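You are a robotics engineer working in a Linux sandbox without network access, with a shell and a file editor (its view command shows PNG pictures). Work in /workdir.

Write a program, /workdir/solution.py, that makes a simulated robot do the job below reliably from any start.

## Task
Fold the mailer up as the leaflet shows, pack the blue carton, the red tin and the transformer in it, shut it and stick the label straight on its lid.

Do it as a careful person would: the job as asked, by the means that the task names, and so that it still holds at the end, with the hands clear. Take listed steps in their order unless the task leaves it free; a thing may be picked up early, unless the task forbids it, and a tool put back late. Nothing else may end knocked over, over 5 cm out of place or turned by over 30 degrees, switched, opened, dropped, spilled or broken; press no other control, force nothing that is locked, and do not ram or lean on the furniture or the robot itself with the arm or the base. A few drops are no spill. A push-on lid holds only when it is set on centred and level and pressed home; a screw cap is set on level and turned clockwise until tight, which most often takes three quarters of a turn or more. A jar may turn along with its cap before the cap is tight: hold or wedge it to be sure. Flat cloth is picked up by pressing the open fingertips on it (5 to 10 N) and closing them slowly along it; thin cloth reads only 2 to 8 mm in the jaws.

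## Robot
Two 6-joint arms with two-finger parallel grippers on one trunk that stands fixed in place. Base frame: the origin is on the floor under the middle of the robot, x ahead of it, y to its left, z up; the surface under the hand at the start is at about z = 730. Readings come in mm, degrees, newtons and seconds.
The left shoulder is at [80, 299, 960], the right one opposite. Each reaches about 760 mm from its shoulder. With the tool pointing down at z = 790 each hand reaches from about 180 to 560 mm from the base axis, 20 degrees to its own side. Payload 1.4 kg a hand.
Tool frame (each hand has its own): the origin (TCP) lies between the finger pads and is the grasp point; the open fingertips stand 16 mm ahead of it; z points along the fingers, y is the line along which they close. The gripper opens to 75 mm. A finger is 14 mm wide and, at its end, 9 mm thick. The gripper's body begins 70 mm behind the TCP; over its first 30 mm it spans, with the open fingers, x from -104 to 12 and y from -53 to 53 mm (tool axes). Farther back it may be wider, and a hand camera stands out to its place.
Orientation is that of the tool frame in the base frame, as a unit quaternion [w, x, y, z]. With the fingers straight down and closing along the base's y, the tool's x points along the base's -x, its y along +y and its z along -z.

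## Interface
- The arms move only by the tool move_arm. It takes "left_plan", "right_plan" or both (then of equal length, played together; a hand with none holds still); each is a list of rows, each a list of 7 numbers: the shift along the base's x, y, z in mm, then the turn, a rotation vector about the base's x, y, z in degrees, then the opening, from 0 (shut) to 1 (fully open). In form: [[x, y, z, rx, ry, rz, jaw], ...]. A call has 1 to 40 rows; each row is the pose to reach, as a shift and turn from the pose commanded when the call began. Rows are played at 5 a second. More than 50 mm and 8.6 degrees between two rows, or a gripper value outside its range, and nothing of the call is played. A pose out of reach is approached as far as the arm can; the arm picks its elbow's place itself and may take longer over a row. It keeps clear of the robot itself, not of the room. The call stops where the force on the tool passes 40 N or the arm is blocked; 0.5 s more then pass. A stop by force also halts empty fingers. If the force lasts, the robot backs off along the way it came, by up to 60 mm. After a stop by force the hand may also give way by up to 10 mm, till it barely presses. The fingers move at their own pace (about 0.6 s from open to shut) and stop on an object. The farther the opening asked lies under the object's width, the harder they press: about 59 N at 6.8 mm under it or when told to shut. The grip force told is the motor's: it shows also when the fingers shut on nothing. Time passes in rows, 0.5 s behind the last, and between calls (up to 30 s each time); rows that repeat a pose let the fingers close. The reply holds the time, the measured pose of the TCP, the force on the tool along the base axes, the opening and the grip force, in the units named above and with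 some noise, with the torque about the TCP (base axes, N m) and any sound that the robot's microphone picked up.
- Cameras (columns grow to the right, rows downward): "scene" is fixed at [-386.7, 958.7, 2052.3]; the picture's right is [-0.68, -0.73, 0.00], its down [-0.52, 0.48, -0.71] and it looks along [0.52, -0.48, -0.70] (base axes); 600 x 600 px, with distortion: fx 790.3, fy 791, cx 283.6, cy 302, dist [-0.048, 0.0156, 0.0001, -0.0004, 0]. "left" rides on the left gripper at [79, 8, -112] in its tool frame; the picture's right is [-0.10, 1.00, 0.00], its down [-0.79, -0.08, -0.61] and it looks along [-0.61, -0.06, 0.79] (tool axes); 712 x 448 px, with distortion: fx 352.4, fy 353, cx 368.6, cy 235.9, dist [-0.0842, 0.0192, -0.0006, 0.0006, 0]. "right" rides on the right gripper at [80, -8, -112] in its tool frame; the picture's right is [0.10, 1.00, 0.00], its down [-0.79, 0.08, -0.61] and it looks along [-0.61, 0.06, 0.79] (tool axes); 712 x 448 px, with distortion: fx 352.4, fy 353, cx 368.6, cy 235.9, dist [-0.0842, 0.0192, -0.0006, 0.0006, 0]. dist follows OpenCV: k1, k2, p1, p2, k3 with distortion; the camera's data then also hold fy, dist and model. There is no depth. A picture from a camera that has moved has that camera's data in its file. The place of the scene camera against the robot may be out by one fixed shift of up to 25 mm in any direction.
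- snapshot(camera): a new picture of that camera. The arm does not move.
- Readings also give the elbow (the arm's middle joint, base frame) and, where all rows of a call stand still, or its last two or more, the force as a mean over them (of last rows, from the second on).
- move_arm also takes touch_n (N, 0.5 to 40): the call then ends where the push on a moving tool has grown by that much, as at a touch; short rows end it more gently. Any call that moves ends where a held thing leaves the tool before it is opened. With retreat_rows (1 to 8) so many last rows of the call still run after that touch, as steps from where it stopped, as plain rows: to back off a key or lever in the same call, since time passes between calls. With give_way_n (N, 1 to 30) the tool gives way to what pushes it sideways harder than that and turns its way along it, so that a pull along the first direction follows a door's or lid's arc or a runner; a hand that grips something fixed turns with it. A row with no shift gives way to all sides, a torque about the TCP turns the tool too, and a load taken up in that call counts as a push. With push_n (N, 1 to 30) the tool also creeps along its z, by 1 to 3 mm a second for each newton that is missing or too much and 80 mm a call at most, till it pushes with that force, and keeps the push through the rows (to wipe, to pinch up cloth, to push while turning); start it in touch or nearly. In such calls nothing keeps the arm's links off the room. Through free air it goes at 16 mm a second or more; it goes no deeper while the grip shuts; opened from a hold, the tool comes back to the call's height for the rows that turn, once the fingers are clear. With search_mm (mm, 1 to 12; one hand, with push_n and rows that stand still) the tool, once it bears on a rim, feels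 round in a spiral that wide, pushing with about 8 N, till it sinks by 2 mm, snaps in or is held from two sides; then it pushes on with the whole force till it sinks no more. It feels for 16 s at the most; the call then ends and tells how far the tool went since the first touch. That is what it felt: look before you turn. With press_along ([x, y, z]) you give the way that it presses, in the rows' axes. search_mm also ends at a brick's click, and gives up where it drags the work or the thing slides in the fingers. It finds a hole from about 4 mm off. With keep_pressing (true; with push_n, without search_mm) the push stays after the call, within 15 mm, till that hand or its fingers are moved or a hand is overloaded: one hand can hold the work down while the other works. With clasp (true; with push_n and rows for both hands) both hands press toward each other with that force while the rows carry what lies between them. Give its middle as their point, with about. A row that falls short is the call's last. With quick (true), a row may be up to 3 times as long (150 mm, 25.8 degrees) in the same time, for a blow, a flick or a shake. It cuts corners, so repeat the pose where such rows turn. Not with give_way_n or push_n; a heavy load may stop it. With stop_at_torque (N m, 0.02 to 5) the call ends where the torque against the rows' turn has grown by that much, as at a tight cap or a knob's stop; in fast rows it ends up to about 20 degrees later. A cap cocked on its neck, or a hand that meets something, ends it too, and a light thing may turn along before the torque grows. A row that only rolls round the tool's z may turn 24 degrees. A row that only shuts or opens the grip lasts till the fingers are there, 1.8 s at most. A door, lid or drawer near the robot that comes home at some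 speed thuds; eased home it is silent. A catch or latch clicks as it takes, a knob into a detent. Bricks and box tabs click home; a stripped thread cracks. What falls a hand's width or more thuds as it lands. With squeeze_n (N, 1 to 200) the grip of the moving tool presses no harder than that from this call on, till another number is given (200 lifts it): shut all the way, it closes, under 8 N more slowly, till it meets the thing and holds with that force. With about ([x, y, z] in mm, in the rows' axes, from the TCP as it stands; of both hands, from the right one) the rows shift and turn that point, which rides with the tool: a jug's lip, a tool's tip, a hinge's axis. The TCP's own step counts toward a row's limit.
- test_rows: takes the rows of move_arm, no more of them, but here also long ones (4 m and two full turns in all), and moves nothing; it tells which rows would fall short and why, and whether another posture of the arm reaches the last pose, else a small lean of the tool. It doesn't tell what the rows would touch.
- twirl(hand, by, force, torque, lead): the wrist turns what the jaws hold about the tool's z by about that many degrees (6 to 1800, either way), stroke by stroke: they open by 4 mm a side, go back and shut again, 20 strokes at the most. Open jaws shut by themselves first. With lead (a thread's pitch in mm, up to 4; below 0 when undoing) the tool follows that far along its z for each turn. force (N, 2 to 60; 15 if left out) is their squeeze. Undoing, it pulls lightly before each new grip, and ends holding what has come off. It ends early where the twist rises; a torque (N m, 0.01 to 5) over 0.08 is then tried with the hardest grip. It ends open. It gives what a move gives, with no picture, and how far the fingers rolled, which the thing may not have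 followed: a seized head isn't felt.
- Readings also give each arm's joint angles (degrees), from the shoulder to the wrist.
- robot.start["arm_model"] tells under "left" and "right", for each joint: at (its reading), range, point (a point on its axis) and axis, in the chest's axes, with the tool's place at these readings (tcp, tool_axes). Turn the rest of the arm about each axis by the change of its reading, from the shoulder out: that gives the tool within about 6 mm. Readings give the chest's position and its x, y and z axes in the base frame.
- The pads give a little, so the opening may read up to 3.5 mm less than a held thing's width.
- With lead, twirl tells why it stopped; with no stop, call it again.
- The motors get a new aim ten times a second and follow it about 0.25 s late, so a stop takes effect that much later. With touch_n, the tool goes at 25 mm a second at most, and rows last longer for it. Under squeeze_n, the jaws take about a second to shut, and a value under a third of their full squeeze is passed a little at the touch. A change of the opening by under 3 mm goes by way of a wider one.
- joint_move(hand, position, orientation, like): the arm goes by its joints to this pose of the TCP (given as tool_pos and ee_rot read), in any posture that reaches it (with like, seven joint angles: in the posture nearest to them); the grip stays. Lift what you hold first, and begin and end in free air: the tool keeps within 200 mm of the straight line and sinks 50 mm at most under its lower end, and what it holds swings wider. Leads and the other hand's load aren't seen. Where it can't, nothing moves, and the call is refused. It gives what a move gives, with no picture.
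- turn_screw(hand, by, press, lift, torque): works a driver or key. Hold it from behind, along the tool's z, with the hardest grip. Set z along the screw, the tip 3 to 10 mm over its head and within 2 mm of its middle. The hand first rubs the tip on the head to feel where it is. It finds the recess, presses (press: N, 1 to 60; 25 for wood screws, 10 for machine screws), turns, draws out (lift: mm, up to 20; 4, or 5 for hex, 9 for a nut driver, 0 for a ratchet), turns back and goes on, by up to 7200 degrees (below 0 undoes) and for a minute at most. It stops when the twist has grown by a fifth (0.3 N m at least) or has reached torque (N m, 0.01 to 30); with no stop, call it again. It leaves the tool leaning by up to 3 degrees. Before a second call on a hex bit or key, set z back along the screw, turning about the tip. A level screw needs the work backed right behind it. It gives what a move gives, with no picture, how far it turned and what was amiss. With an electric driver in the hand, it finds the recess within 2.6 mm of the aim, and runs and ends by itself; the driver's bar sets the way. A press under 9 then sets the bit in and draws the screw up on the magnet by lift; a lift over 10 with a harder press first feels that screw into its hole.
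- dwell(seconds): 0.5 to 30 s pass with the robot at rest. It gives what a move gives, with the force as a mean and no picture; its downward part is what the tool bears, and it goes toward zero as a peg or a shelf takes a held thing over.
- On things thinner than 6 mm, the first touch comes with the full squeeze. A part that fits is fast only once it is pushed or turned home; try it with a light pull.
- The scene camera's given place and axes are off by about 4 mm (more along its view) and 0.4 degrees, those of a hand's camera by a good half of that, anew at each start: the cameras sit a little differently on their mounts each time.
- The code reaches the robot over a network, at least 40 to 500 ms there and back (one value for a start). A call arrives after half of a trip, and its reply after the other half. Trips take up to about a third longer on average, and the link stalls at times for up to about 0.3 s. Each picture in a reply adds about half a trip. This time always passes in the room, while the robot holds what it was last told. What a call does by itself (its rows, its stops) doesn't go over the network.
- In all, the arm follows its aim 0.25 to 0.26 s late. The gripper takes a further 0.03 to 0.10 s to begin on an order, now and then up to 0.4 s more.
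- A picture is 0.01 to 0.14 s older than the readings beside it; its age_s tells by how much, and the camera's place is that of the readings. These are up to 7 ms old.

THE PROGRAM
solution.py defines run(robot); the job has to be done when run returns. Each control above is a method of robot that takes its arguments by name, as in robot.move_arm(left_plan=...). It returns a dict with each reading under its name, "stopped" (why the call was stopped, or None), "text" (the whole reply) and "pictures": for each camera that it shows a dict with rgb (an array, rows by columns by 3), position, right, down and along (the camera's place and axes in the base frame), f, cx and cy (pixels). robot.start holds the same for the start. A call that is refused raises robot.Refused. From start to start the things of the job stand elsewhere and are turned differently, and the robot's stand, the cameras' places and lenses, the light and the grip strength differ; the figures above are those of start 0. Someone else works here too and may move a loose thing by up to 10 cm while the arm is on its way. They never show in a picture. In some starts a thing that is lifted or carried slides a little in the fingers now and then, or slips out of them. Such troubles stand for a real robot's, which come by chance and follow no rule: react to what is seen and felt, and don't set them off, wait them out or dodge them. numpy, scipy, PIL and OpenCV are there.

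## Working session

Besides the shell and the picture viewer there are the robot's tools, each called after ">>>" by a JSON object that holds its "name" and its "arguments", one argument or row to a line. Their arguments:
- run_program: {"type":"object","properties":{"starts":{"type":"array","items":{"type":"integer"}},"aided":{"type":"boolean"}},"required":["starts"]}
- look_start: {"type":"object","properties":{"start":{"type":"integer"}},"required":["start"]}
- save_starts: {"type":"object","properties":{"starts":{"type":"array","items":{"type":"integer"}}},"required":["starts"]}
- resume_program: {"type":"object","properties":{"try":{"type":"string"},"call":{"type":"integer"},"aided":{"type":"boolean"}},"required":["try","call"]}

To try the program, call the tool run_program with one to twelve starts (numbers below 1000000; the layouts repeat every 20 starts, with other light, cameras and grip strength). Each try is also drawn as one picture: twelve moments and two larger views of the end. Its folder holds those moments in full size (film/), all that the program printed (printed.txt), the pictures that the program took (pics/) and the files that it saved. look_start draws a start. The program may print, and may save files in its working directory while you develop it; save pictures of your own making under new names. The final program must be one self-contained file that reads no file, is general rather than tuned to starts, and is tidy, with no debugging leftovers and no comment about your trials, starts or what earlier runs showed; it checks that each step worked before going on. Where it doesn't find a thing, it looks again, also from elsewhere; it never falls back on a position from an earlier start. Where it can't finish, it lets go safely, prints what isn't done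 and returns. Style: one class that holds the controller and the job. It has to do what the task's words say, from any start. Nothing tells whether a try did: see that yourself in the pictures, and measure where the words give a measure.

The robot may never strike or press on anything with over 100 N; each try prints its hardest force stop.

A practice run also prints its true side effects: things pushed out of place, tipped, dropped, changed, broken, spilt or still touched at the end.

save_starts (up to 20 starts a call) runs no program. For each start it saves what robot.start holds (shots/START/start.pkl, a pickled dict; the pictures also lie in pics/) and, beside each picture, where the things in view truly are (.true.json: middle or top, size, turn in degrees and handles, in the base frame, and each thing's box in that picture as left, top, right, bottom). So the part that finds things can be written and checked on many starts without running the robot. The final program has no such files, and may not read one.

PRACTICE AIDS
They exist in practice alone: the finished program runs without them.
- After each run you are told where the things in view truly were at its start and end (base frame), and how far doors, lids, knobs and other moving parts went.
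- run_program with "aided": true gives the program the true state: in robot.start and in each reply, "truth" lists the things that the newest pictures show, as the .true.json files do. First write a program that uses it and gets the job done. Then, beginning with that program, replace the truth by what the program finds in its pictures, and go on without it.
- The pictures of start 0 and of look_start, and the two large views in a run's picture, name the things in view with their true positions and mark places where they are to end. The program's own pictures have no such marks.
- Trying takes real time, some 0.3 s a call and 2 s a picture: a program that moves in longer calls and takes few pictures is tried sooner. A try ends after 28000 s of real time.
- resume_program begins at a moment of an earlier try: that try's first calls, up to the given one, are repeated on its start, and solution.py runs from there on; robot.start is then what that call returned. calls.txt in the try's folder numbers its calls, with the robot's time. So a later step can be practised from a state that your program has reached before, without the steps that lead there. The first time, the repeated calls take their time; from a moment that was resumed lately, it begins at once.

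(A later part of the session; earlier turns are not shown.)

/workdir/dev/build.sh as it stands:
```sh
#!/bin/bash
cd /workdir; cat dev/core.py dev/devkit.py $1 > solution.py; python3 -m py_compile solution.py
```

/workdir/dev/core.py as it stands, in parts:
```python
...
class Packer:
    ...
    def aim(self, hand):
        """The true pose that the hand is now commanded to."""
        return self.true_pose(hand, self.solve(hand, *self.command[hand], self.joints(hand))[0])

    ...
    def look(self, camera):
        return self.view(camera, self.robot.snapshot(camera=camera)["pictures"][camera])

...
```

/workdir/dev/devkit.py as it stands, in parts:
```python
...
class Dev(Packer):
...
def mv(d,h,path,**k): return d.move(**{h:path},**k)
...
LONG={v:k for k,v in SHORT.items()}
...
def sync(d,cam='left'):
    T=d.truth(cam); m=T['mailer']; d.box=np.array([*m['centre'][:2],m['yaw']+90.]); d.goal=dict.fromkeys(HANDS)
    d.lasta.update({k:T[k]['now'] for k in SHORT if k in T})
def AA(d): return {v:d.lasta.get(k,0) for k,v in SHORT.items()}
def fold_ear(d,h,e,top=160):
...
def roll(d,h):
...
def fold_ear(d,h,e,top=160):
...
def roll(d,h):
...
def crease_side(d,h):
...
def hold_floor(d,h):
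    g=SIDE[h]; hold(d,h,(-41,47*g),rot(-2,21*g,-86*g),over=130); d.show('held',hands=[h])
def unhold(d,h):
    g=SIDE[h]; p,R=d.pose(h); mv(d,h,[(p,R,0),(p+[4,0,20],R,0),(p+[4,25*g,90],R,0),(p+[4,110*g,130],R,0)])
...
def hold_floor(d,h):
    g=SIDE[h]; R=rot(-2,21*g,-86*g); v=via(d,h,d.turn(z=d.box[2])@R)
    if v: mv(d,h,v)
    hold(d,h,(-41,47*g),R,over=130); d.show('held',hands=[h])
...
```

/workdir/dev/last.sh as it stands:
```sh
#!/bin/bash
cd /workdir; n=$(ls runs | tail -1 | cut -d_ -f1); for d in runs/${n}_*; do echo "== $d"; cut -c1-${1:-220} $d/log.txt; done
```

```bash
cd /workdir; dev/last.sh
```

```text
== runs/054_start9
pinched w2.1 #59 M(348,63,789) y0 t52 B=51.4 r err[0.6 0.6 0.7] F[ 0.5 -0.7  0.3]
off #60 M(349,63,789) y0 t52 eFR=-3.4 oL=0.6 oR=1.1 r err[0.5 0.3 0.3] F[ 0.3 -0.6  1.4]
(0, 90) #61 M(329,66,744) y0 t1 F=86.2 B=39.9 r err[-3.6 -2.  -2.7] F[-3.3 -0.9  2.5]
(0, 122) #62 M(328,66,743) y0 t0 F=119 r err[-4.9 -1.9 -1.7] F[-1.1 -2.   3.2]
  box [334.5  66.2  -0.3]
(0, 144) #63 M(330,66,742) y0 t0 F=137 eFL=-1.9 eFR=-2.2 oR=0 r err[ 3.2  1.5 -0.9] F[-6.5 -2.1  8. ]
held #64 F=138 eFL=-4.3 eFR=-4.3 r err[ 2.8  1.5 -0.7] F[-4.4 -1.   6.7]
released #65 M(332,66,742) y0 t0 F=81.3 eFR=-1.4 r err[-1.5 -0.4  0.7] F[ 1.   1.9 -1.6]
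F #67 eFL=-0.9
straddle #70  l err[2.  0.1 0.5] F[ 3.5  0.8 -1.3]
pinched w1.9 #71 M(324,60,745) y3 t1 B=68.5 lid=-0.7 eBL=-2.3 oL=1.4 l err[ 3.3  1.9 -3. ] F[-1.2  1.   1.8]
122 #72 M(324,57,746) y2 t2 B=118 oL=2.1 l err[ 5.8  5.8 -4.6] F[-2.9  3.3  5. ]
  box [326.2  60.2   0. ]
145 #73 M(325,57,743) y2 t0 F=80.6 B=135 lid=1 eBL=0.3 oL=-0.3 tL=0.9 l err[-4.   1.3 -3.5] F[2.5 0.1 7.8]
held #74 M(325,57,742) y2 t0  l err[-3.7  1.3 -3.3] F[1.6 0.5 7. ]
released #75 M(325,56,742) y2 t0 B=76.8 lid=0.1 eBL=-1.5 l err[-0.3  0.6  0.2] F[-1.7 -1.2  0.4]
[325.  56.   2.] {'F': 80.6, 'B': 76.8, 'lid': 0.1, 'flap': -0.0, 'wL': 0.3, 'wR': 0, 'eFL': -0.9, 'eFR': -1.4, 'eBL': -1.5, 'eBR': 0, 'oL': 0.0, 'tL': 0.9, 'iL': 0.0, 'oR': 0.0, 'tR': 0, 'iR': 0}
real 67 s
```

```bash
cd /workdir; cat > dev/e19.py <<'E'
def main(robot):
    d = Dev(robot,'/workdir/runs/054_start9/s75.pkl'); sync(d); d.lasta[LONG['F']]=81; print(d.box,AA(d))
    hold_floor(d,'left')
    for e in ('eBR','eFR'): fold_ear(d,'right',e,155)
    unhold(d,'left'); p,R=d.aim('right'); mv(d,'right',[(p+[0,-20,60],R,0)]); hold_floor(d,'right')
    for e in ('eBL','eFL'): fold_ear(d,'left',e,155)
    crease_side(d,'left'); roll(d,'left'); d.look('left'); d.look('right')
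E
dev/build.sh dev/e19.py
```

```text
(no output)
```

>>> {"name": "resume_program", "arguments": {
  "try": "054_start9",
  "call": 75,
  "aided": true
}}

```text
start 9: the program ran to its end; ended at 155 s after 3 calls; force stops 1, the hardest at 51 N; side effects: spares box front is still touched; spares box left front ear is still touched; spares box left side is still touched; picture: runs/055_start9/film.png
truly, at the start (base frame, mm): mailer middle [324.0, 65.0, 742.0], turned -90.0 degrees; blue carton middle [545.0, 303.0, 752.0], turned 91.0 degrees; mailer inside top [328.0, 65.0, 744.0], turned -90.0 degrees; red tin middle [370.0, 329.0, 751.0], turned -144.0 degrees; transformer middle [545.0, 369.0, 752.0], turned 177.0 degrees; label middle [492.0, -210.0, 816.0], turned -90.0 degrees; mailer right front ear middle [237.0, -51.0, 742.0], turned to -0.0 degrees (shut 90.0, open 0.0); mailer right outer wall middle [324.0, -58.0, 742.0], turned to 0.0 degrees (shut 90.0, open 0.0); mailer right wall top middle [324.0, -90.0, 742.0], turned to -0.0 degrees (shut 90.0, open 0.0); mailer right inner wall middle [324.0, -122.0, 742.0], turned to -0.0 degrees (shut 90.0, open 0.0); mailer left inner wall middle [324.0, 252.0, 742.0], turned to -0.0 degrees (shut 90.0, open 0.0); mailer front wall middle [236.0, 65.0, 742.0], turned to 0.0 degrees (shut 90.0, open 0.0); mailer left wall top middle [324.0, 220.0, 742.0], turned to -0.0 degrees (shut 90.0, open 0.0); mailer right back ear middle [411.0, -51.0, 742.0], turned to 0.0 degrees (shut 90.0, open 0.0); mailer left outer wall middle [324.0, 187.0, 742.0], turned to 0.0 degrees (shut 90.0, open 0.0); packing board middle [394.0, 65.0, 735.0], turned -90.0 degrees
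truly, at the end (base frame, mm): mailer middle [342.0, -85.0, 860.0], turned -102.0 degrees; blue carton middle [545.0, 303.0, 752.0], turned 91.0 degrees; red tin middle [370.0, 329.0, 751.0], turned -144.0 degrees; transformer middle [545.0, 369.0, 752.0], turned 177.0 degrees; label middle [492.0, -211.0, 816.0], turned -90.0 degrees; mailer front wall middle [307.0, -114.0, 916.0], turned to 73.5 degrees (shut 90.0, open 0.0); mailer left wall top middle [323.0, 32.0, 879.0], turned to -1.0 degrees (shut 90.0, open 0.0); mailer left inner wall middle [305.0, 51.0, 862.0], turned to -1.1 degrees (shut 90.0, open 0.0); mailer left outer wall middle [342.0, 11.0, 896.0], turned to -81.0 degrees (shut 90.0, open 0.0); mailer left back ear middle [435.0, 22.0, 882.0], turned to -0.1 degrees (shut 90.0, open 0.0); mailer left front ear middle [311.0, -23.0, 982.0], turned to -36.5 degrees (shut 90.0, open 0.0); mailer right front ear middle [286.0, -209.0, 853.0], turned to -1.6 degrees (shut 90.0, open 0.0); packing board middle [394.0, 65.0, 735.0], turned -90.0 degrees; mailer right outer wall middle [322.0, -186.0, 795.0], turned to 2.2 degrees (shut 90.0, open 0.0); mailer back wall middle [417.0, -74.0, 819.0], turned to 30.6 degrees (shut 90.0, open 0.0); mailer left lid wing middle [520.0, 6.0, 857.0], turned to 0.6 degrees (shut 90.0, open 0.0)
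truly, parts that move: mailer right front ear turns from 90 (shut) to 0 (open) degrees: -0 at the start, -4.2 to -0 on the way, -1.6 at the end; mailer right outer wall turns from 90 (shut) to 0 (open) degrees: 0 at the start, 0 to 2.4 on the way, 2.2 at the end; mailer right wall top turns from 90 (shut) to 0 (open) degrees: -0 at the start, -0 to 21.4 on the way, 21.4 at the end; mailer right inner wall turns from 90 (shut) to 0 (open) degrees: -0 at the start, -0 to 11.5 on the way, 11.1 at the end; mailer left inner wall turns from 90 (shut) to 0 (open) degrees: -0 at the start, -5.2 to -0 on the way, -1.1 at the end; mailer front wall turns from 90 (shut) to 0 (open) degrees: 0 at the start, 0 to 137.7 on the way, 73.5 at the end; mailer left wall top turns from 90 (shut) to 0 (open) degrees: -0 at the start, -1 to -0 on the way, -1 at the end; mailer right back ear turns from 90 (shut) to 0 (open) degrees: 0 at the start, 0 to 0 on the way, 0 at the end
```

```bash
cd /workdir; dev/last.sh
```

```text
== runs/055_start9
RESYNC right
[370. -64. -23.] {'F': 81, 'B': 35.9, 'lid': 0.1, 'flap': -0.0, 'wL': 0.6, 'wR': 0, 'eFL': -0.7, 'eFR': -0.2, 'eBL': -0.1, 'eBR': 0, 'oL': 0.2, 'tL': 0.9, 'iL': -0.0, 'oR': 2.4, 'tR': 20.6, 'iR': 11.1}
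   ! 152.6 stops so far: 1
   ! 154.9 stops so far: 2, the hardest at 51 N | stopped in row 9 (left hand): the force on the tool passed its limit at 51 N (the readings are from after the stop); the commanded pose is now the measured one
ABORT #78 M(342,-85,860) y-12 t53 F=73.4 B=30.6 eFL=-36.4 eFR=-1.6 oL=-80.7 iL=-1.1 l err[  24.2  -79.4 -115.4] F[-0.6  8.5  1.1] r err[0. 0. 0.] F[ 1.6 -1.9 -0.5]
    hold_floor(d,'left')
  File "solution.py", line 747, in hold_floor
    hold(d,h,(-41,47*g),R,over=130); d.show('held',hands=[h])
  File "solution.py", line 653, in hold
    mv(d,h,[P(over),P(z+20),P(z+12),P(z+5),P(z+2),P(z-1),P(z-2,force*.7)],hold=1); depth=2
  File "solution.py", line 521, in mv
    def mv(d,h,path,**k): return d.move(**{h:path},**k)
  File "solution.py", line 172, in move
    if not self.play(rows[:40], **options):
  File "solution.py", line 600, in play2
    ok=_play(self,rows,**o)
  File "solution.py", line 478, in play
    if not ok and getattr(self,'strict',True) and 'touch_n' not in o: self.show('ABORT', hands=HANDS); raise RuntimeError('stop')
RuntimeError: stop

real 17 s
```

```bash
cd /workdir; ls; ls dev
```

```text
__pycache__
dev
pics
runs
shots
solution.py
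start0
__pycache__
base.py
build.sh
core.py
devkit.py
e1.py
e10.py
e11.py
e12.py
e13.py
e14.py
e15.py
e16.py
e17.py
e18.py
e19.py
e2.py
e3.py
e4.py
e5.py
e6.py
e7.py
e8.py
e9.py
geo.py
kin.py
last.sh
mont.py
off.py
offl.py
p1.py
p10.py
p11.py
p2.py
p3.py
p4.py
p5.py
p6.py
p7.py
p8.py
p9.py
pics.sh
plan.py
vis.py
```

```bash
cd /workdir; cat dev/core.py
```

```text
"""Folds a roll-end mailer, packs three goods in it, shuts it and labels it."""
from collections import namedtuple

import cv2
import numpy as np
from scipy.optimize import least_squares
from scipy.spatial.transform import Rotation

HANDS = ("left", "right")
SIDE = {"left": 1, "right": -1}
JOINTS = [0, 1, 3, 4, 5, 6]
DOWN = np.diag([-1.0, 1.0, -1.0])
TIP = 16.0
STIFFNESS = np.array([290, 300, 320, 25, 15.5, 9])
Waypoint = namedtuple("Waypoint", "pos rot jaw push", defaults=[np.zeros(3)])
FINGERTIPS = np.array([[5.3, -39.5, 15.2], [5.3, 39.5, 15.2]])
BOARD_Z = 741.0
CARD = 2.6
HALF_BLANK = [
    (-107, 0), (-108.5, 5.3), (-112.3, 9.1), (-117.5, 10.5), (-117.5, 90), (-115.5, 90),
    (-113.5, 120), (-99.5, 146), (-66, 146), (-62, 142), (-60.5, 142), (-60.5, 151.5),
    (-56.7, 151.5), (-53.7, 215.6), (-42, 215.6), (-41, 218.3), (-21, 218.3), (-20, 215.6),
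    (20, 215.6), (21, 218.3), (41, 218.3), (42, 215.6), (53.7, 215.6), (56.7, 151.5),
    (60.5, 151.5), (60.5, 142), (62, 142), (66, 146), (99.5, 146), (113.5, 120), (115.5, 90),
    (117.5, 90), (119, 82), (122, 94), (128.2, 103.9), (137.3, 112.6), (151.3, 122.6),
    (168, 131.8), (208.1, 131.8), (226.2, 82), (232, 82), (232, 78), (265, 78), (274, 75),
    (281, 69), (284, 60), (284, 0)]


class Packer:
    class Failed(Exception):
        """A step of the job could not be done."""

    def __init__(self, robot):
        self.robot = robot
        self.state = robot.start
        self.chest = np.array(robot.start["chest position"], float)
        self.model = {h: self.read_model(robot.start["arm_model"][h]) for h in HANDS}
        self.error = {h: np.zeros(21) for h in HANDS}
        self.command = {h: self.read_pose(h) for h in HANDS}
        self.jaw = {h: 1.0 for h in HANDS}
        self.goal = dict.fromkeys(HANDS)
        self.views = []
        self.box = None

    # ---- geometry

    @staticmethod
    def turn(x=0.0, y=0.0, z=0.0):
        return Rotation.from_rotvec([x, y, z], degrees=True).as_matrix()

    @staticmethod
    def turn_between(a, b):
        """The rotation vector, in degrees, that takes orientation a to b."""
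        return Rotation.from_matrix(b @ a.T).as_rotvec(degrees=True)

    @staticmethod
    def about(axis, angle):
        x, y, z = axis
        k = np.array([[0, -z, y], [z, 0, -x], [-y, x, 0]])
        return np.eye(3) + np.sin(angle) * k + (1 - np.cos(angle)) * k @ k

    @staticmethod
    def unit(v):
        v = np.asarray(v, float)
        return v / (np.linalg.norm(v, axis=-1, keepdims=True) + 1e-12)

    # ---- the arms' kinematics

    def read_model(self, m):
        return dict(
            at=np.radians(m["at"])[JOINTS], range=np.radians(m["range"])[JOINTS],
            point=np.array(m["point"])[JOINTS] + self.chest,
            axis=self.unit(np.array(m["axis"])[JOINTS]), tcp=np.array(m["tcp"]) + self.chest,
            axes=Rotation.from_matrix(np.array(m["tool_axes"]).T).as_matrix())

    def read_pose(self, hand):
        w, x, y, z = self.state[hand + "_ee_rot"]
        return (np.array(self.state[hand + "_tool_pos"], float),
                Rotation.from_quat([x, y, z, w]).as_matrix())

    def chain(self, hand, q):
        """The tool's pose and each joint's point and axis at these angles."""
        m = self.model[hand]
        rot, shift, points, axes = np.eye(3), np.zeros(3), [], []
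        for point, axis, angle in zip(m["point"], m["axis"], q - m["at"]):
            point, axis = rot @ point + shift, rot @ axis
            step = self.about(axis, angle)
            rot, shift = step @ rot, step @ (shift - point) + point
            points.append(point)
            axes.append(axis)
        return rot @ m["tcp"] + shift, rot @ m["axes"], np.array(points), np.array(axes)

    def solve(self, hand, pos, rot, q):
        """Joint angles for a pose, searched from q, and what is left of the error."""
        limits = self.model[hand]["range"]
        for _ in range(60):
            p, r, points, axes = self.chain(hand, q)
            miss = np.r_[pos - p, np.radians(self.turn_between(r, rot)) * 200]
            if np.linalg.norm(miss) < 0.03:
                break
            jac = np.vstack([np.cross(axes, p - points).T, 200 * axes.T])
            step = np.linalg.solve(jac.T @ jac + 25 * np.eye(6), jac.T @ miss)
            q = np.clip(q + step * min(1, 0.3 / np.abs(step).max()), limits[:, 0], limits[:, 1])
        return q, np.linalg.norm(miss)

    def joints(self, hand):
        q = np.radians(self.state[hand + "_joint angles"])[JOINTS]
        return self.solve(hand, *self.read_pose(hand), q)[0]

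    def true_pose(self, hand, q, error=None):
        """Where the tool really is at these joint readings."""
        error = self.error[hand] if error is None else error
        pos, rot = self.chain(hand, q + np.radians(error[:6]))[:2]
        base, lean = self.model[hand]["point"][0], self.turn(*error[9:12])
        return lean @ (pos + rot @ error[18:21] - base) + base + error[6:9], lean @ rot

    def true_joints(self, hand, pos, rot, q):
        """The joint readings at which the tool really has this pose, and the miss."""
        error = self.error[hand]
        base, lean = self.model[hand]["point"][0], self.turn(*error[9:12])
        offset = np.radians(error[:6])
        pos = lean.T @ (pos - rot @ error[18:21] - base - error[6:9]) + base
        q, miss = self.solve(hand, pos, lean.T @ rot, q + offset)
        return q - offset, miss

    def pose(self, hand):
        return self.true_pose(hand, self.joints(hand))

    def aim(self, hand):
        """The true pose that the hand is now commanded to."""
        return self.true_pose(hand, self.solve(hand, *self.command[hand], self.joints(hand))[0])

    def tip(self, hand):
        pos, rot = self.pose(hand)
        return pos + TIP * rot[:, 2]

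    def reaches(self, hand, pos, rot, margin=4.0):
        q, miss = self.true_joints(hand, pos, rot, self.model[hand]["at"])
        limits = self.model[hand]["range"]
        room = np.degrees(np.minimum(q - limits[:, 0], limits[:, 1] - q))
        return miss < 0.5 and room.min() > margin and q[2] > np.radians(25)

    # ---- motion

    def move(self, left=None, right=None, step=35.0, hold=0, **options):
        """Takes one hand or both through lists of waypoints; tells whether they got to the end."""
        paths = {h: p for h, p in zip(HANDS, (left, right)) if p}
        last = {h: self.goal[h] or Waypoint(*self.aim(h), self.jaw[h]) for h in paths}
        joints = {h: self.joints(h) for h in paths}
        rows = []
        for k in range(max(map(len, paths.values()))):
            goal = {h: Waypoint(*p[min(k, len(p) - 1)]) for h, p in paths.items()}
            swings = {h: self.swing(h, last[h], goal[h], joints[h]) for h in paths}
            count = int(np.ceil(max(max(
                np.linalg.norm(goal[h].pos - last[h].pos) / step, swings[h][0] / 7,
                np.linalg.norm(np.subtract(goal[h].push, last[h].push)) / 4, 0.5) for h in paths)))
            for share in np.arange(1, count + 1) / count:
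                row = {}
                for h in paths:
                    pos = last[h].pos + share * (goal[h].pos - last[h].pos)
                    push = last[h].push + share * np.subtract(goal[h].push, last[h].push)
                    joints[h], miss = self.true_joints(h, pos, swings[h][1](share), joints[h])
                    if miss > 15:
                        raise self.Failed(f"the {h} hand cannot reach {np.round(pos)}")
                    row[h] = (*self.chain(h, self.braced(h, joints[h], push))[:2], goal[h].jaw)
                rows.append(row)
            last = goal
        rows += rows[-1:] * hold
        self.goal.update(last)
        while rows:
            if not self.play(rows[:40], **options):
                self.goal = dict.fromkeys(HANDS)
                return False
            rows = rows[40:]
        return True

    def swing(self, hand, start, goal, q):
        """How far the tool turns between two waypoints, and its orientation on the way.

        A wide turn follows the joints, so that the wrist takes the way round that it can."""
        turn = self.turn_between(start.rot, goal.rot)
        if np.linalg.norm(turn) < 60:
            return np.linalg.norm(turn), lambda share: self.turn(*(share * turn)) @ start.rot
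        end = self.true_joints(hand, goal.pos, goal.rot, self.model[hand]["at"])[0]

        def between(share):
            return self.true_pose(hand, q + share * (end - q))[1] if share < 1 else goal.rot

        return 10 * max(np.linalg.norm(self.turn_between(between(k / 10), between((k + 1) / 10)))
                        for k in range(10)), between

    def braced(self, hand, q, push):
        """The joint command under which the soft joints stay at q while the fingertips push."""
        pos, rot, points, axes = self.chain(hand, q)
        return q + np.cross(axes, pos + TIP * rot[:, 2] - points) @ push / 1000 / STIFFNESS

    def play(self, rows, **options):
        plans = {}
        for h in rows[0]:
            pos, rot = self.command[h]
            plans[h + "_plan"] = [
                [float(v) for v in (*(row[h][0] - pos), *self.turn_between(rot, row[h][1]), row[h][2])]
                for row in rows]
        self.state = self.robot.move_arm(**plans, **options)
        whole = not self.state["stopped"] and "out of reach" not in self.state["text"]
        for h in rows[0]:
            self.command[h] = rows[-1][h][:2] if whole else self.read_pose(h)
            self.jaw[h] = rows[-1][h][2]
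        return whole

    def at(self, tip, rot, jaw=0.0):
        """The waypoint that puts the fingertips at this place."""
        return np.asarray(tip, float) - TIP * rot[:, 2], rot, jaw

    def settle(self, hand, goal, tolerance=0.6, tries=3):
        """Goes to a waypoint in free air and takes out what the soft joints leave of the way."""
        pos, rot, jaw = goal[:3]
        self.move(**{hand: [goal]}, hold=1)
        for _ in range(tries):
            now, aim = self.pose(hand), self.aim(hand)
            if np.linalg.norm(pos - now[0]) < tolerance:
                break
            self.move(**{hand: [(aim[0] + 0.8 * (pos - now[0]), aim[1], jaw)]}, hold=1)

    def park_pose(self, hand):
        return np.array([270.0, SIDE[hand] * 340 + 50, 1000.0]), DOWN, self.jaw[hand]

    # ---- cameras

    def look(self, camera):
        return self.view(camera, self.robot.snapshot(camera=camera)["pictures"][camera])

    def view(self, camera, picture):
        """A picture with its lens, its corrected pose and its colour measures."""
        rgb = picture["rgb"].astype(np.float32)
        axes = np.array([picture["right"], picture["down"], picture["along"]]).T
        view = dict(
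            camera=camera, rgb=rgb, dist=np.array(picture["dist"], float),
            focal=np.array([picture["f"], picture.get("fy", picture["f"])]),
            centre=np.array([picture["cx"], picture["cy"]]),
            pos=np.array(picture["position"], float), rot=Rotation.from_matrix(axes).as_matrix(),
            redness=np.log((rgb[..., 0] + 8) / (rgb[..., 1] + 8)),
            warmth=rgb[..., 0] - 0.5 * (rgb[..., 1] + rgb[..., 2]))
        if camera in HANDS:
            pos, rot = self.read_pose(camera)
            view["q"] = self.joints(camera)
            pos, rot = self.chain(camera, view["q"])[:2]
            view["mount"] = rot.T @ (view["pos"] - pos), rot.T @ view["rot"]
            view["pos"], view["rot"] = self.camera_pose(view)
        return view

    def camera_pose(self, view, error=None):
        error = self.error[view["camera"]] if error is None else error
        pos, rot = self.true_pose(view["camera"], view["q"], error)
        offset, axes = view["mount"]
        return pos + rot @ (offset + error[12:15]), rot @ self.turn(*error[15:18]) @ axes

    @staticmethod
    def project(view, points, pose=None):
        pos, rot = pose or (view["pos"], view["rot"])
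        c = (np.asarray(points, float) - pos) @ rot
        x, y = (c[..., i] / np.maximum(c[..., 2], 1e-3) for i in (0, 1))
        k1, k2, p1, p2, k3 = view["dist"]
        r2 = np.minimum(x * x + y * y, 3.0)
        gain = 1 + r2 * (k1 + r2 * (k2 + r2 * k3))
        u = x * gain + 2 * p1 * x * y + p2 * (r2 + 2 * x * x)
        v = y * gain + p1 * (r2 + 2 * y * y) + 2 * p2 * x * y
        return np.stack([u, v], -1) * view["focal"] + view["centre"]

    @staticmethod
    def sample(image, pixels):
        pixels = np.clip(pixels, -99, 9999).astype(np.float32)
        return cv2.remap(image, pixels[..., 0], pixels[..., 1], cv2.INTER_LINEAR)

    def plan_view(self, view, image, xs, ys, z):
        """The picture as seen from above, on a grid in the level plane at height z."""
        x, y = np.meshgrid(xs, ys, indexing="ij")
        return self.sample(image, self.project(view, np.stack([x, y, np.full(x.shape, z)], -1)))

    # ---- the flat blank as a calibration target

    @staticmethod
    def blank_outline():
        half = np.array(HALF_BLANK, float)
        return np.vstack([half, half[-2:0:-1] * [1, -1]])

    def placed(self, points, box=None):
        """Points of the mailer's own frame in the room."""
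        x, y, yaw = self.box if box is None else box
        return np.asarray(points, float) @ self.turn(z=yaw).T + [x, y, BOARD_Z]

    def blank_marks(self):
        """Points along the blank's outline and the outward direction at each."""
        outline = np.c_[self.blank_outline(), np.full(len(self.blank_outline()), CARD)]
        points, normals = [], []
        for a, b in zip(outline, np.roll(outline, -1, 0)):
            length, along = np.linalg.norm(b - a), self.unit(b - a)
            count = int((length - 3) / 5) if length > 9 else 0
            for s in 1.5 + (np.arange(count) + 0.5) / max(count, 1) * (length - 3):
                points.append(a + s * along)
                normals.append([-along[1], along[0], 0])
        return np.array(points), np.array(normals)

    def spot_blank(self, views):
        """A rough place of the flat blank: the best match of its shape, card inside, mat around."""
        cell = 4.0
        xs, ys = np.arange(0, 950, cell), np.arange(-350, 600, cell)
        evidence = sum(np.clip(self.plan_view(v, v["redness"], xs, ys, BOARD_Z + CARD) / 0.2, -1, 1)
                       for v in views)
        best = (-np.inf, None)
        for yaw in range(-30, 31, 3):
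            corners = self.blank_outline() @ self.turn(z=yaw)[:2, :2].T / cell + [45, 70]
            shape = np.zeros((130, 140), np.uint8)
            cv2.fillPoly(shape, [np.round(corners[:, ::-1]).astype(np.int32)], 1)
            kernel = np.ones((11, 11), np.uint8)
            rim, ring = shape - cv2.erode(shape, kernel), cv2.dilate(shape, kernel) - shape
            pattern = rim / rim.sum() - ring / ring.sum()
            score = cv2.matchTemplate(evidence, pattern.astype(np.float32), cv2.TM_CCORR)
            i, j = np.unravel_index(score.argmax(), score.shape)
            best = max(best, (score[i, j], (xs[i + 45], ys[j + 70], float(yaw))))
        return np.array(best[1]), best[0]

    def card_edges(self, view, points, normals, pose, reach):
        """Where card meets mat near these model points: pixels, their normals, and which count."""
        pixels = self.project(view, points, pose)
        along = self.unit(self.project(view, points + np.cross(normals, [0, 0, 0.5]), pose) - pixels)
        across = along[:, ::-1] * [1, -1]
        across *= np.sign(np.sum(across * (self.project(view, points + normals / 2, pose) - pixels), 1))[:, None]
        steps = np.arange(-reach - 6, reach + 6.01, 0.5)
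        grid = pixels[:, None] + steps[None, :, None] * across[:, None]
        red, warm = (sum(self.sample(view[key], grid + k * along[:, None]) for k in (-1, 0, 1)) / 3
                     for key in ("redness", "warmth"))
        i = np.arange(12, len(steps) - 12)
        drop = warm[:, i - 2] - warm[:, i + 2]
        score = drop * ((red[:, i - 6] > 0.12) & (np.minimum(red[:, i + 8], red[:, i + 12]) < -0.08))
        rows, peak = np.arange(len(points)), np.clip(score.argmax(1), 1, len(i) - 2)
        before, top, after = (drop[rows, peak + k] for k in (-1, 0, 1))
        shift = steps[i][peak] + np.clip((before - after) / np.minimum(before - 2 * top + after, -1e-6), -2, 2) / 4
        size = np.array(view["redness"].shape[::-1])
        ahead = self.unit(points - pose[0]) @ pose[1][:, 2] > 0.5
        good = (score[rows, peak] > 6) & ahead & np.all((pixels > 8) & (pixels < size - 8), axis=1)
        return pixels + shift[:, None] * across, across, good

    def match_blank(self, view, box):
        """Adds the blank's edges to a view; tells whether enough of them agree."""
        marks, normals = self.blank_marks()
        points, normals = self.placed(marks, box), normals @ self.turn(z=box[2]).T
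        pos, rot = view["pos"], view["rot"]
        for reach in (30, 20, 12, 6, 3):
            found, across, good = self.card_edges(view, points, normals, (pos, rot), reach)
            if good.sum() < 40:
                return False

            def misfit(x):
                pixels = self.project(view, points[good], (pos + x[:3], self.turn(*x[3:]) @ rot))
                pull = x * np.repeat([1, 3], 3) * (0.01 if reach < 10 else 0.1)
                return np.r_[np.sum((pixels - found[good]) * across[good], 1), pull]

            fit = least_squares(misfit, np.zeros(6), loss="cauchy", f_scale=max(0.5, reach / 5))
            pos, rot = pos + fit.x[:3], self.turn(*fit.x[3:]) @ rot
        close = np.abs(fit.fun[:-6]) < 1.2
        view["edges"] = marks[good][close], found[good][close], across[good][close]
        return close.sum() >= 50 and close.mean() > 0.8

    def fingertips(self, views):
        """The two open fingertips in a hand's pictures, where they stand still against card and mat."""
        colour = np.mean([np.linalg.norm(v["rgb"] - v["rgb"].mean(2, keepdims=True), axis=2)
                          + 0.3 * v["rgb"].mean(2) for v in views], 0).astype(np.float32)
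        found = []
        for near in self.project(views[0], FINGERTIPS, views[0]["mount"]):
            u, v = np.meshgrid(near[0] + np.arange(-28, 28, 0.25), near[1] + np.arange(-22, 40, 0.25))
            patch = self.sample(colour, np.stack([u, v], -1))
            finger, beyond = np.percentile(patch[-40:], 15), np.median(patch[:24])
            _, labels, stats, _ = cv2.connectedComponentsWithStats((patch < (finger + beyond) / 2).astype(np.uint8))
            if len(stats) < 2 or beyond < 1.5 * finger:
                return None
            mask = labels == 1 + stats[1:, cv2.CC_STAT_AREA].argmax()
            end = mask & (v < v[mask].min() + 4)
            found.append([u[end].mean(), v[end].mean()])
        return np.array(found)

    def fit_arms(self):
        """Fits both arms' errors and the blank's place to all matched views."""
        spread = np.repeat([0.4, 3, 8, 0.3, 1.5, 0.25, 3], 3)
        prior = np.r_[spread, spread, 100, 100, 30]
        start = np.r_[self.error["left"], self.error["right"], self.box]
        centre = np.r_[np.zeros(42), self.box]
        own = {h: [v for v in self.views if v["camera"] == h] for h in HANDS}
        tips = {h: self.fingertips(own[h]) if len(own[h]) > 3 else None for h in HANDS}

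        def errors(x):
            return {"left": x[:21], "right": x[21:42]}

        def of_views(x):
            for view in self.views:
                marks, found, across = view["edges"]
                pose = self.camera_pose(view, errors(x)[view["camera"]])
                pixels = self.project(view, self.placed(marks, x[42:]), pose)
                yield np.sum((pixels - found) * across, 1) / np.sqrt(len(marks))

        def of_tips(x):
            for hand, error in errors(x).items():
                if tips[hand] is not None:
                    offset, axes = own[hand][0]["mount"]
                    mount = offset + error[12:15], self.turn(*error[15:18]) @ axes
                    yield 0.7 * (self.project(own[hand][0], FINGERTIPS, mount) - tips[hand]).ravel()

        fit = least_squares(lambda x: np.concatenate([*of_views(x), *of_tips(x), 0.25 * (x - centre) / prior]),
                            start, x_scale=prior, max_nfev=12)
        self.error, self.box = errors(fit.x), fit.x[42:]
        self.goal = dict.fromkeys(HANDS)
        return np.array([np.linalg.norm(r) for r in of_views(fit.x)])

    def gaze(self, target, rot, distance):
        """The waypoint from which a hand's camera sees the target just beyond the fingertips."""
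        return target - rot @ (np.array([79, 0, -112]) + distance * np.array([-0.42, 0, 0.91])), rot, 1.0

    def calibrate(self):
        views = [self.view(c, p) for c, p in self.robot.start["pictures"].items()]
        self.box, _ = self.spot_blank(views)
        self.move(**{h: [self.park_pose(h)] for h in HANDS})
        for hand in HANDS:
            s = SIDE[hand]
            for yaw, pitch, roll, ahead, distance in (
                    (0, 10, 0, 10, 320), (-40, 5, 0, 20, 290), (-80, -15, 0, 20, 260), (-50, -30, -20, 60, 240),
                    (0, -20, -25, 90, 240), (35, 0, -30, 30, 260), (0, 15, 10, 0, 230), (-30, 0, 25, 20, 250),
                    (0, -30, 0, 130, 230)):
                for back in (0, 20, 40, 60, 80):
                    rot = self.turn(z=s * yaw) @ self.turn(y=pitch) @ self.turn(x=s * roll) @ DOWN
                    goal = self.gaze(self.placed([ahead - back, s * (20 + back), 0]), rot, distance)
                    if self.reaches(hand, *goal[:2]):
                        break
                else:
                    continue
                self.move(**{hand: [goal]}, hold=1)
                view = self.look(hand)
                if self.match_blank(view, self.box):
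                    self.views.append(view)
                    if sum(v["camera"] == hand for v in self.views) in (1, 3):
                        self.fit_arms()
            self.move(**{hand: [self.park_pose(hand)]})
        return self.fit_arms()
```

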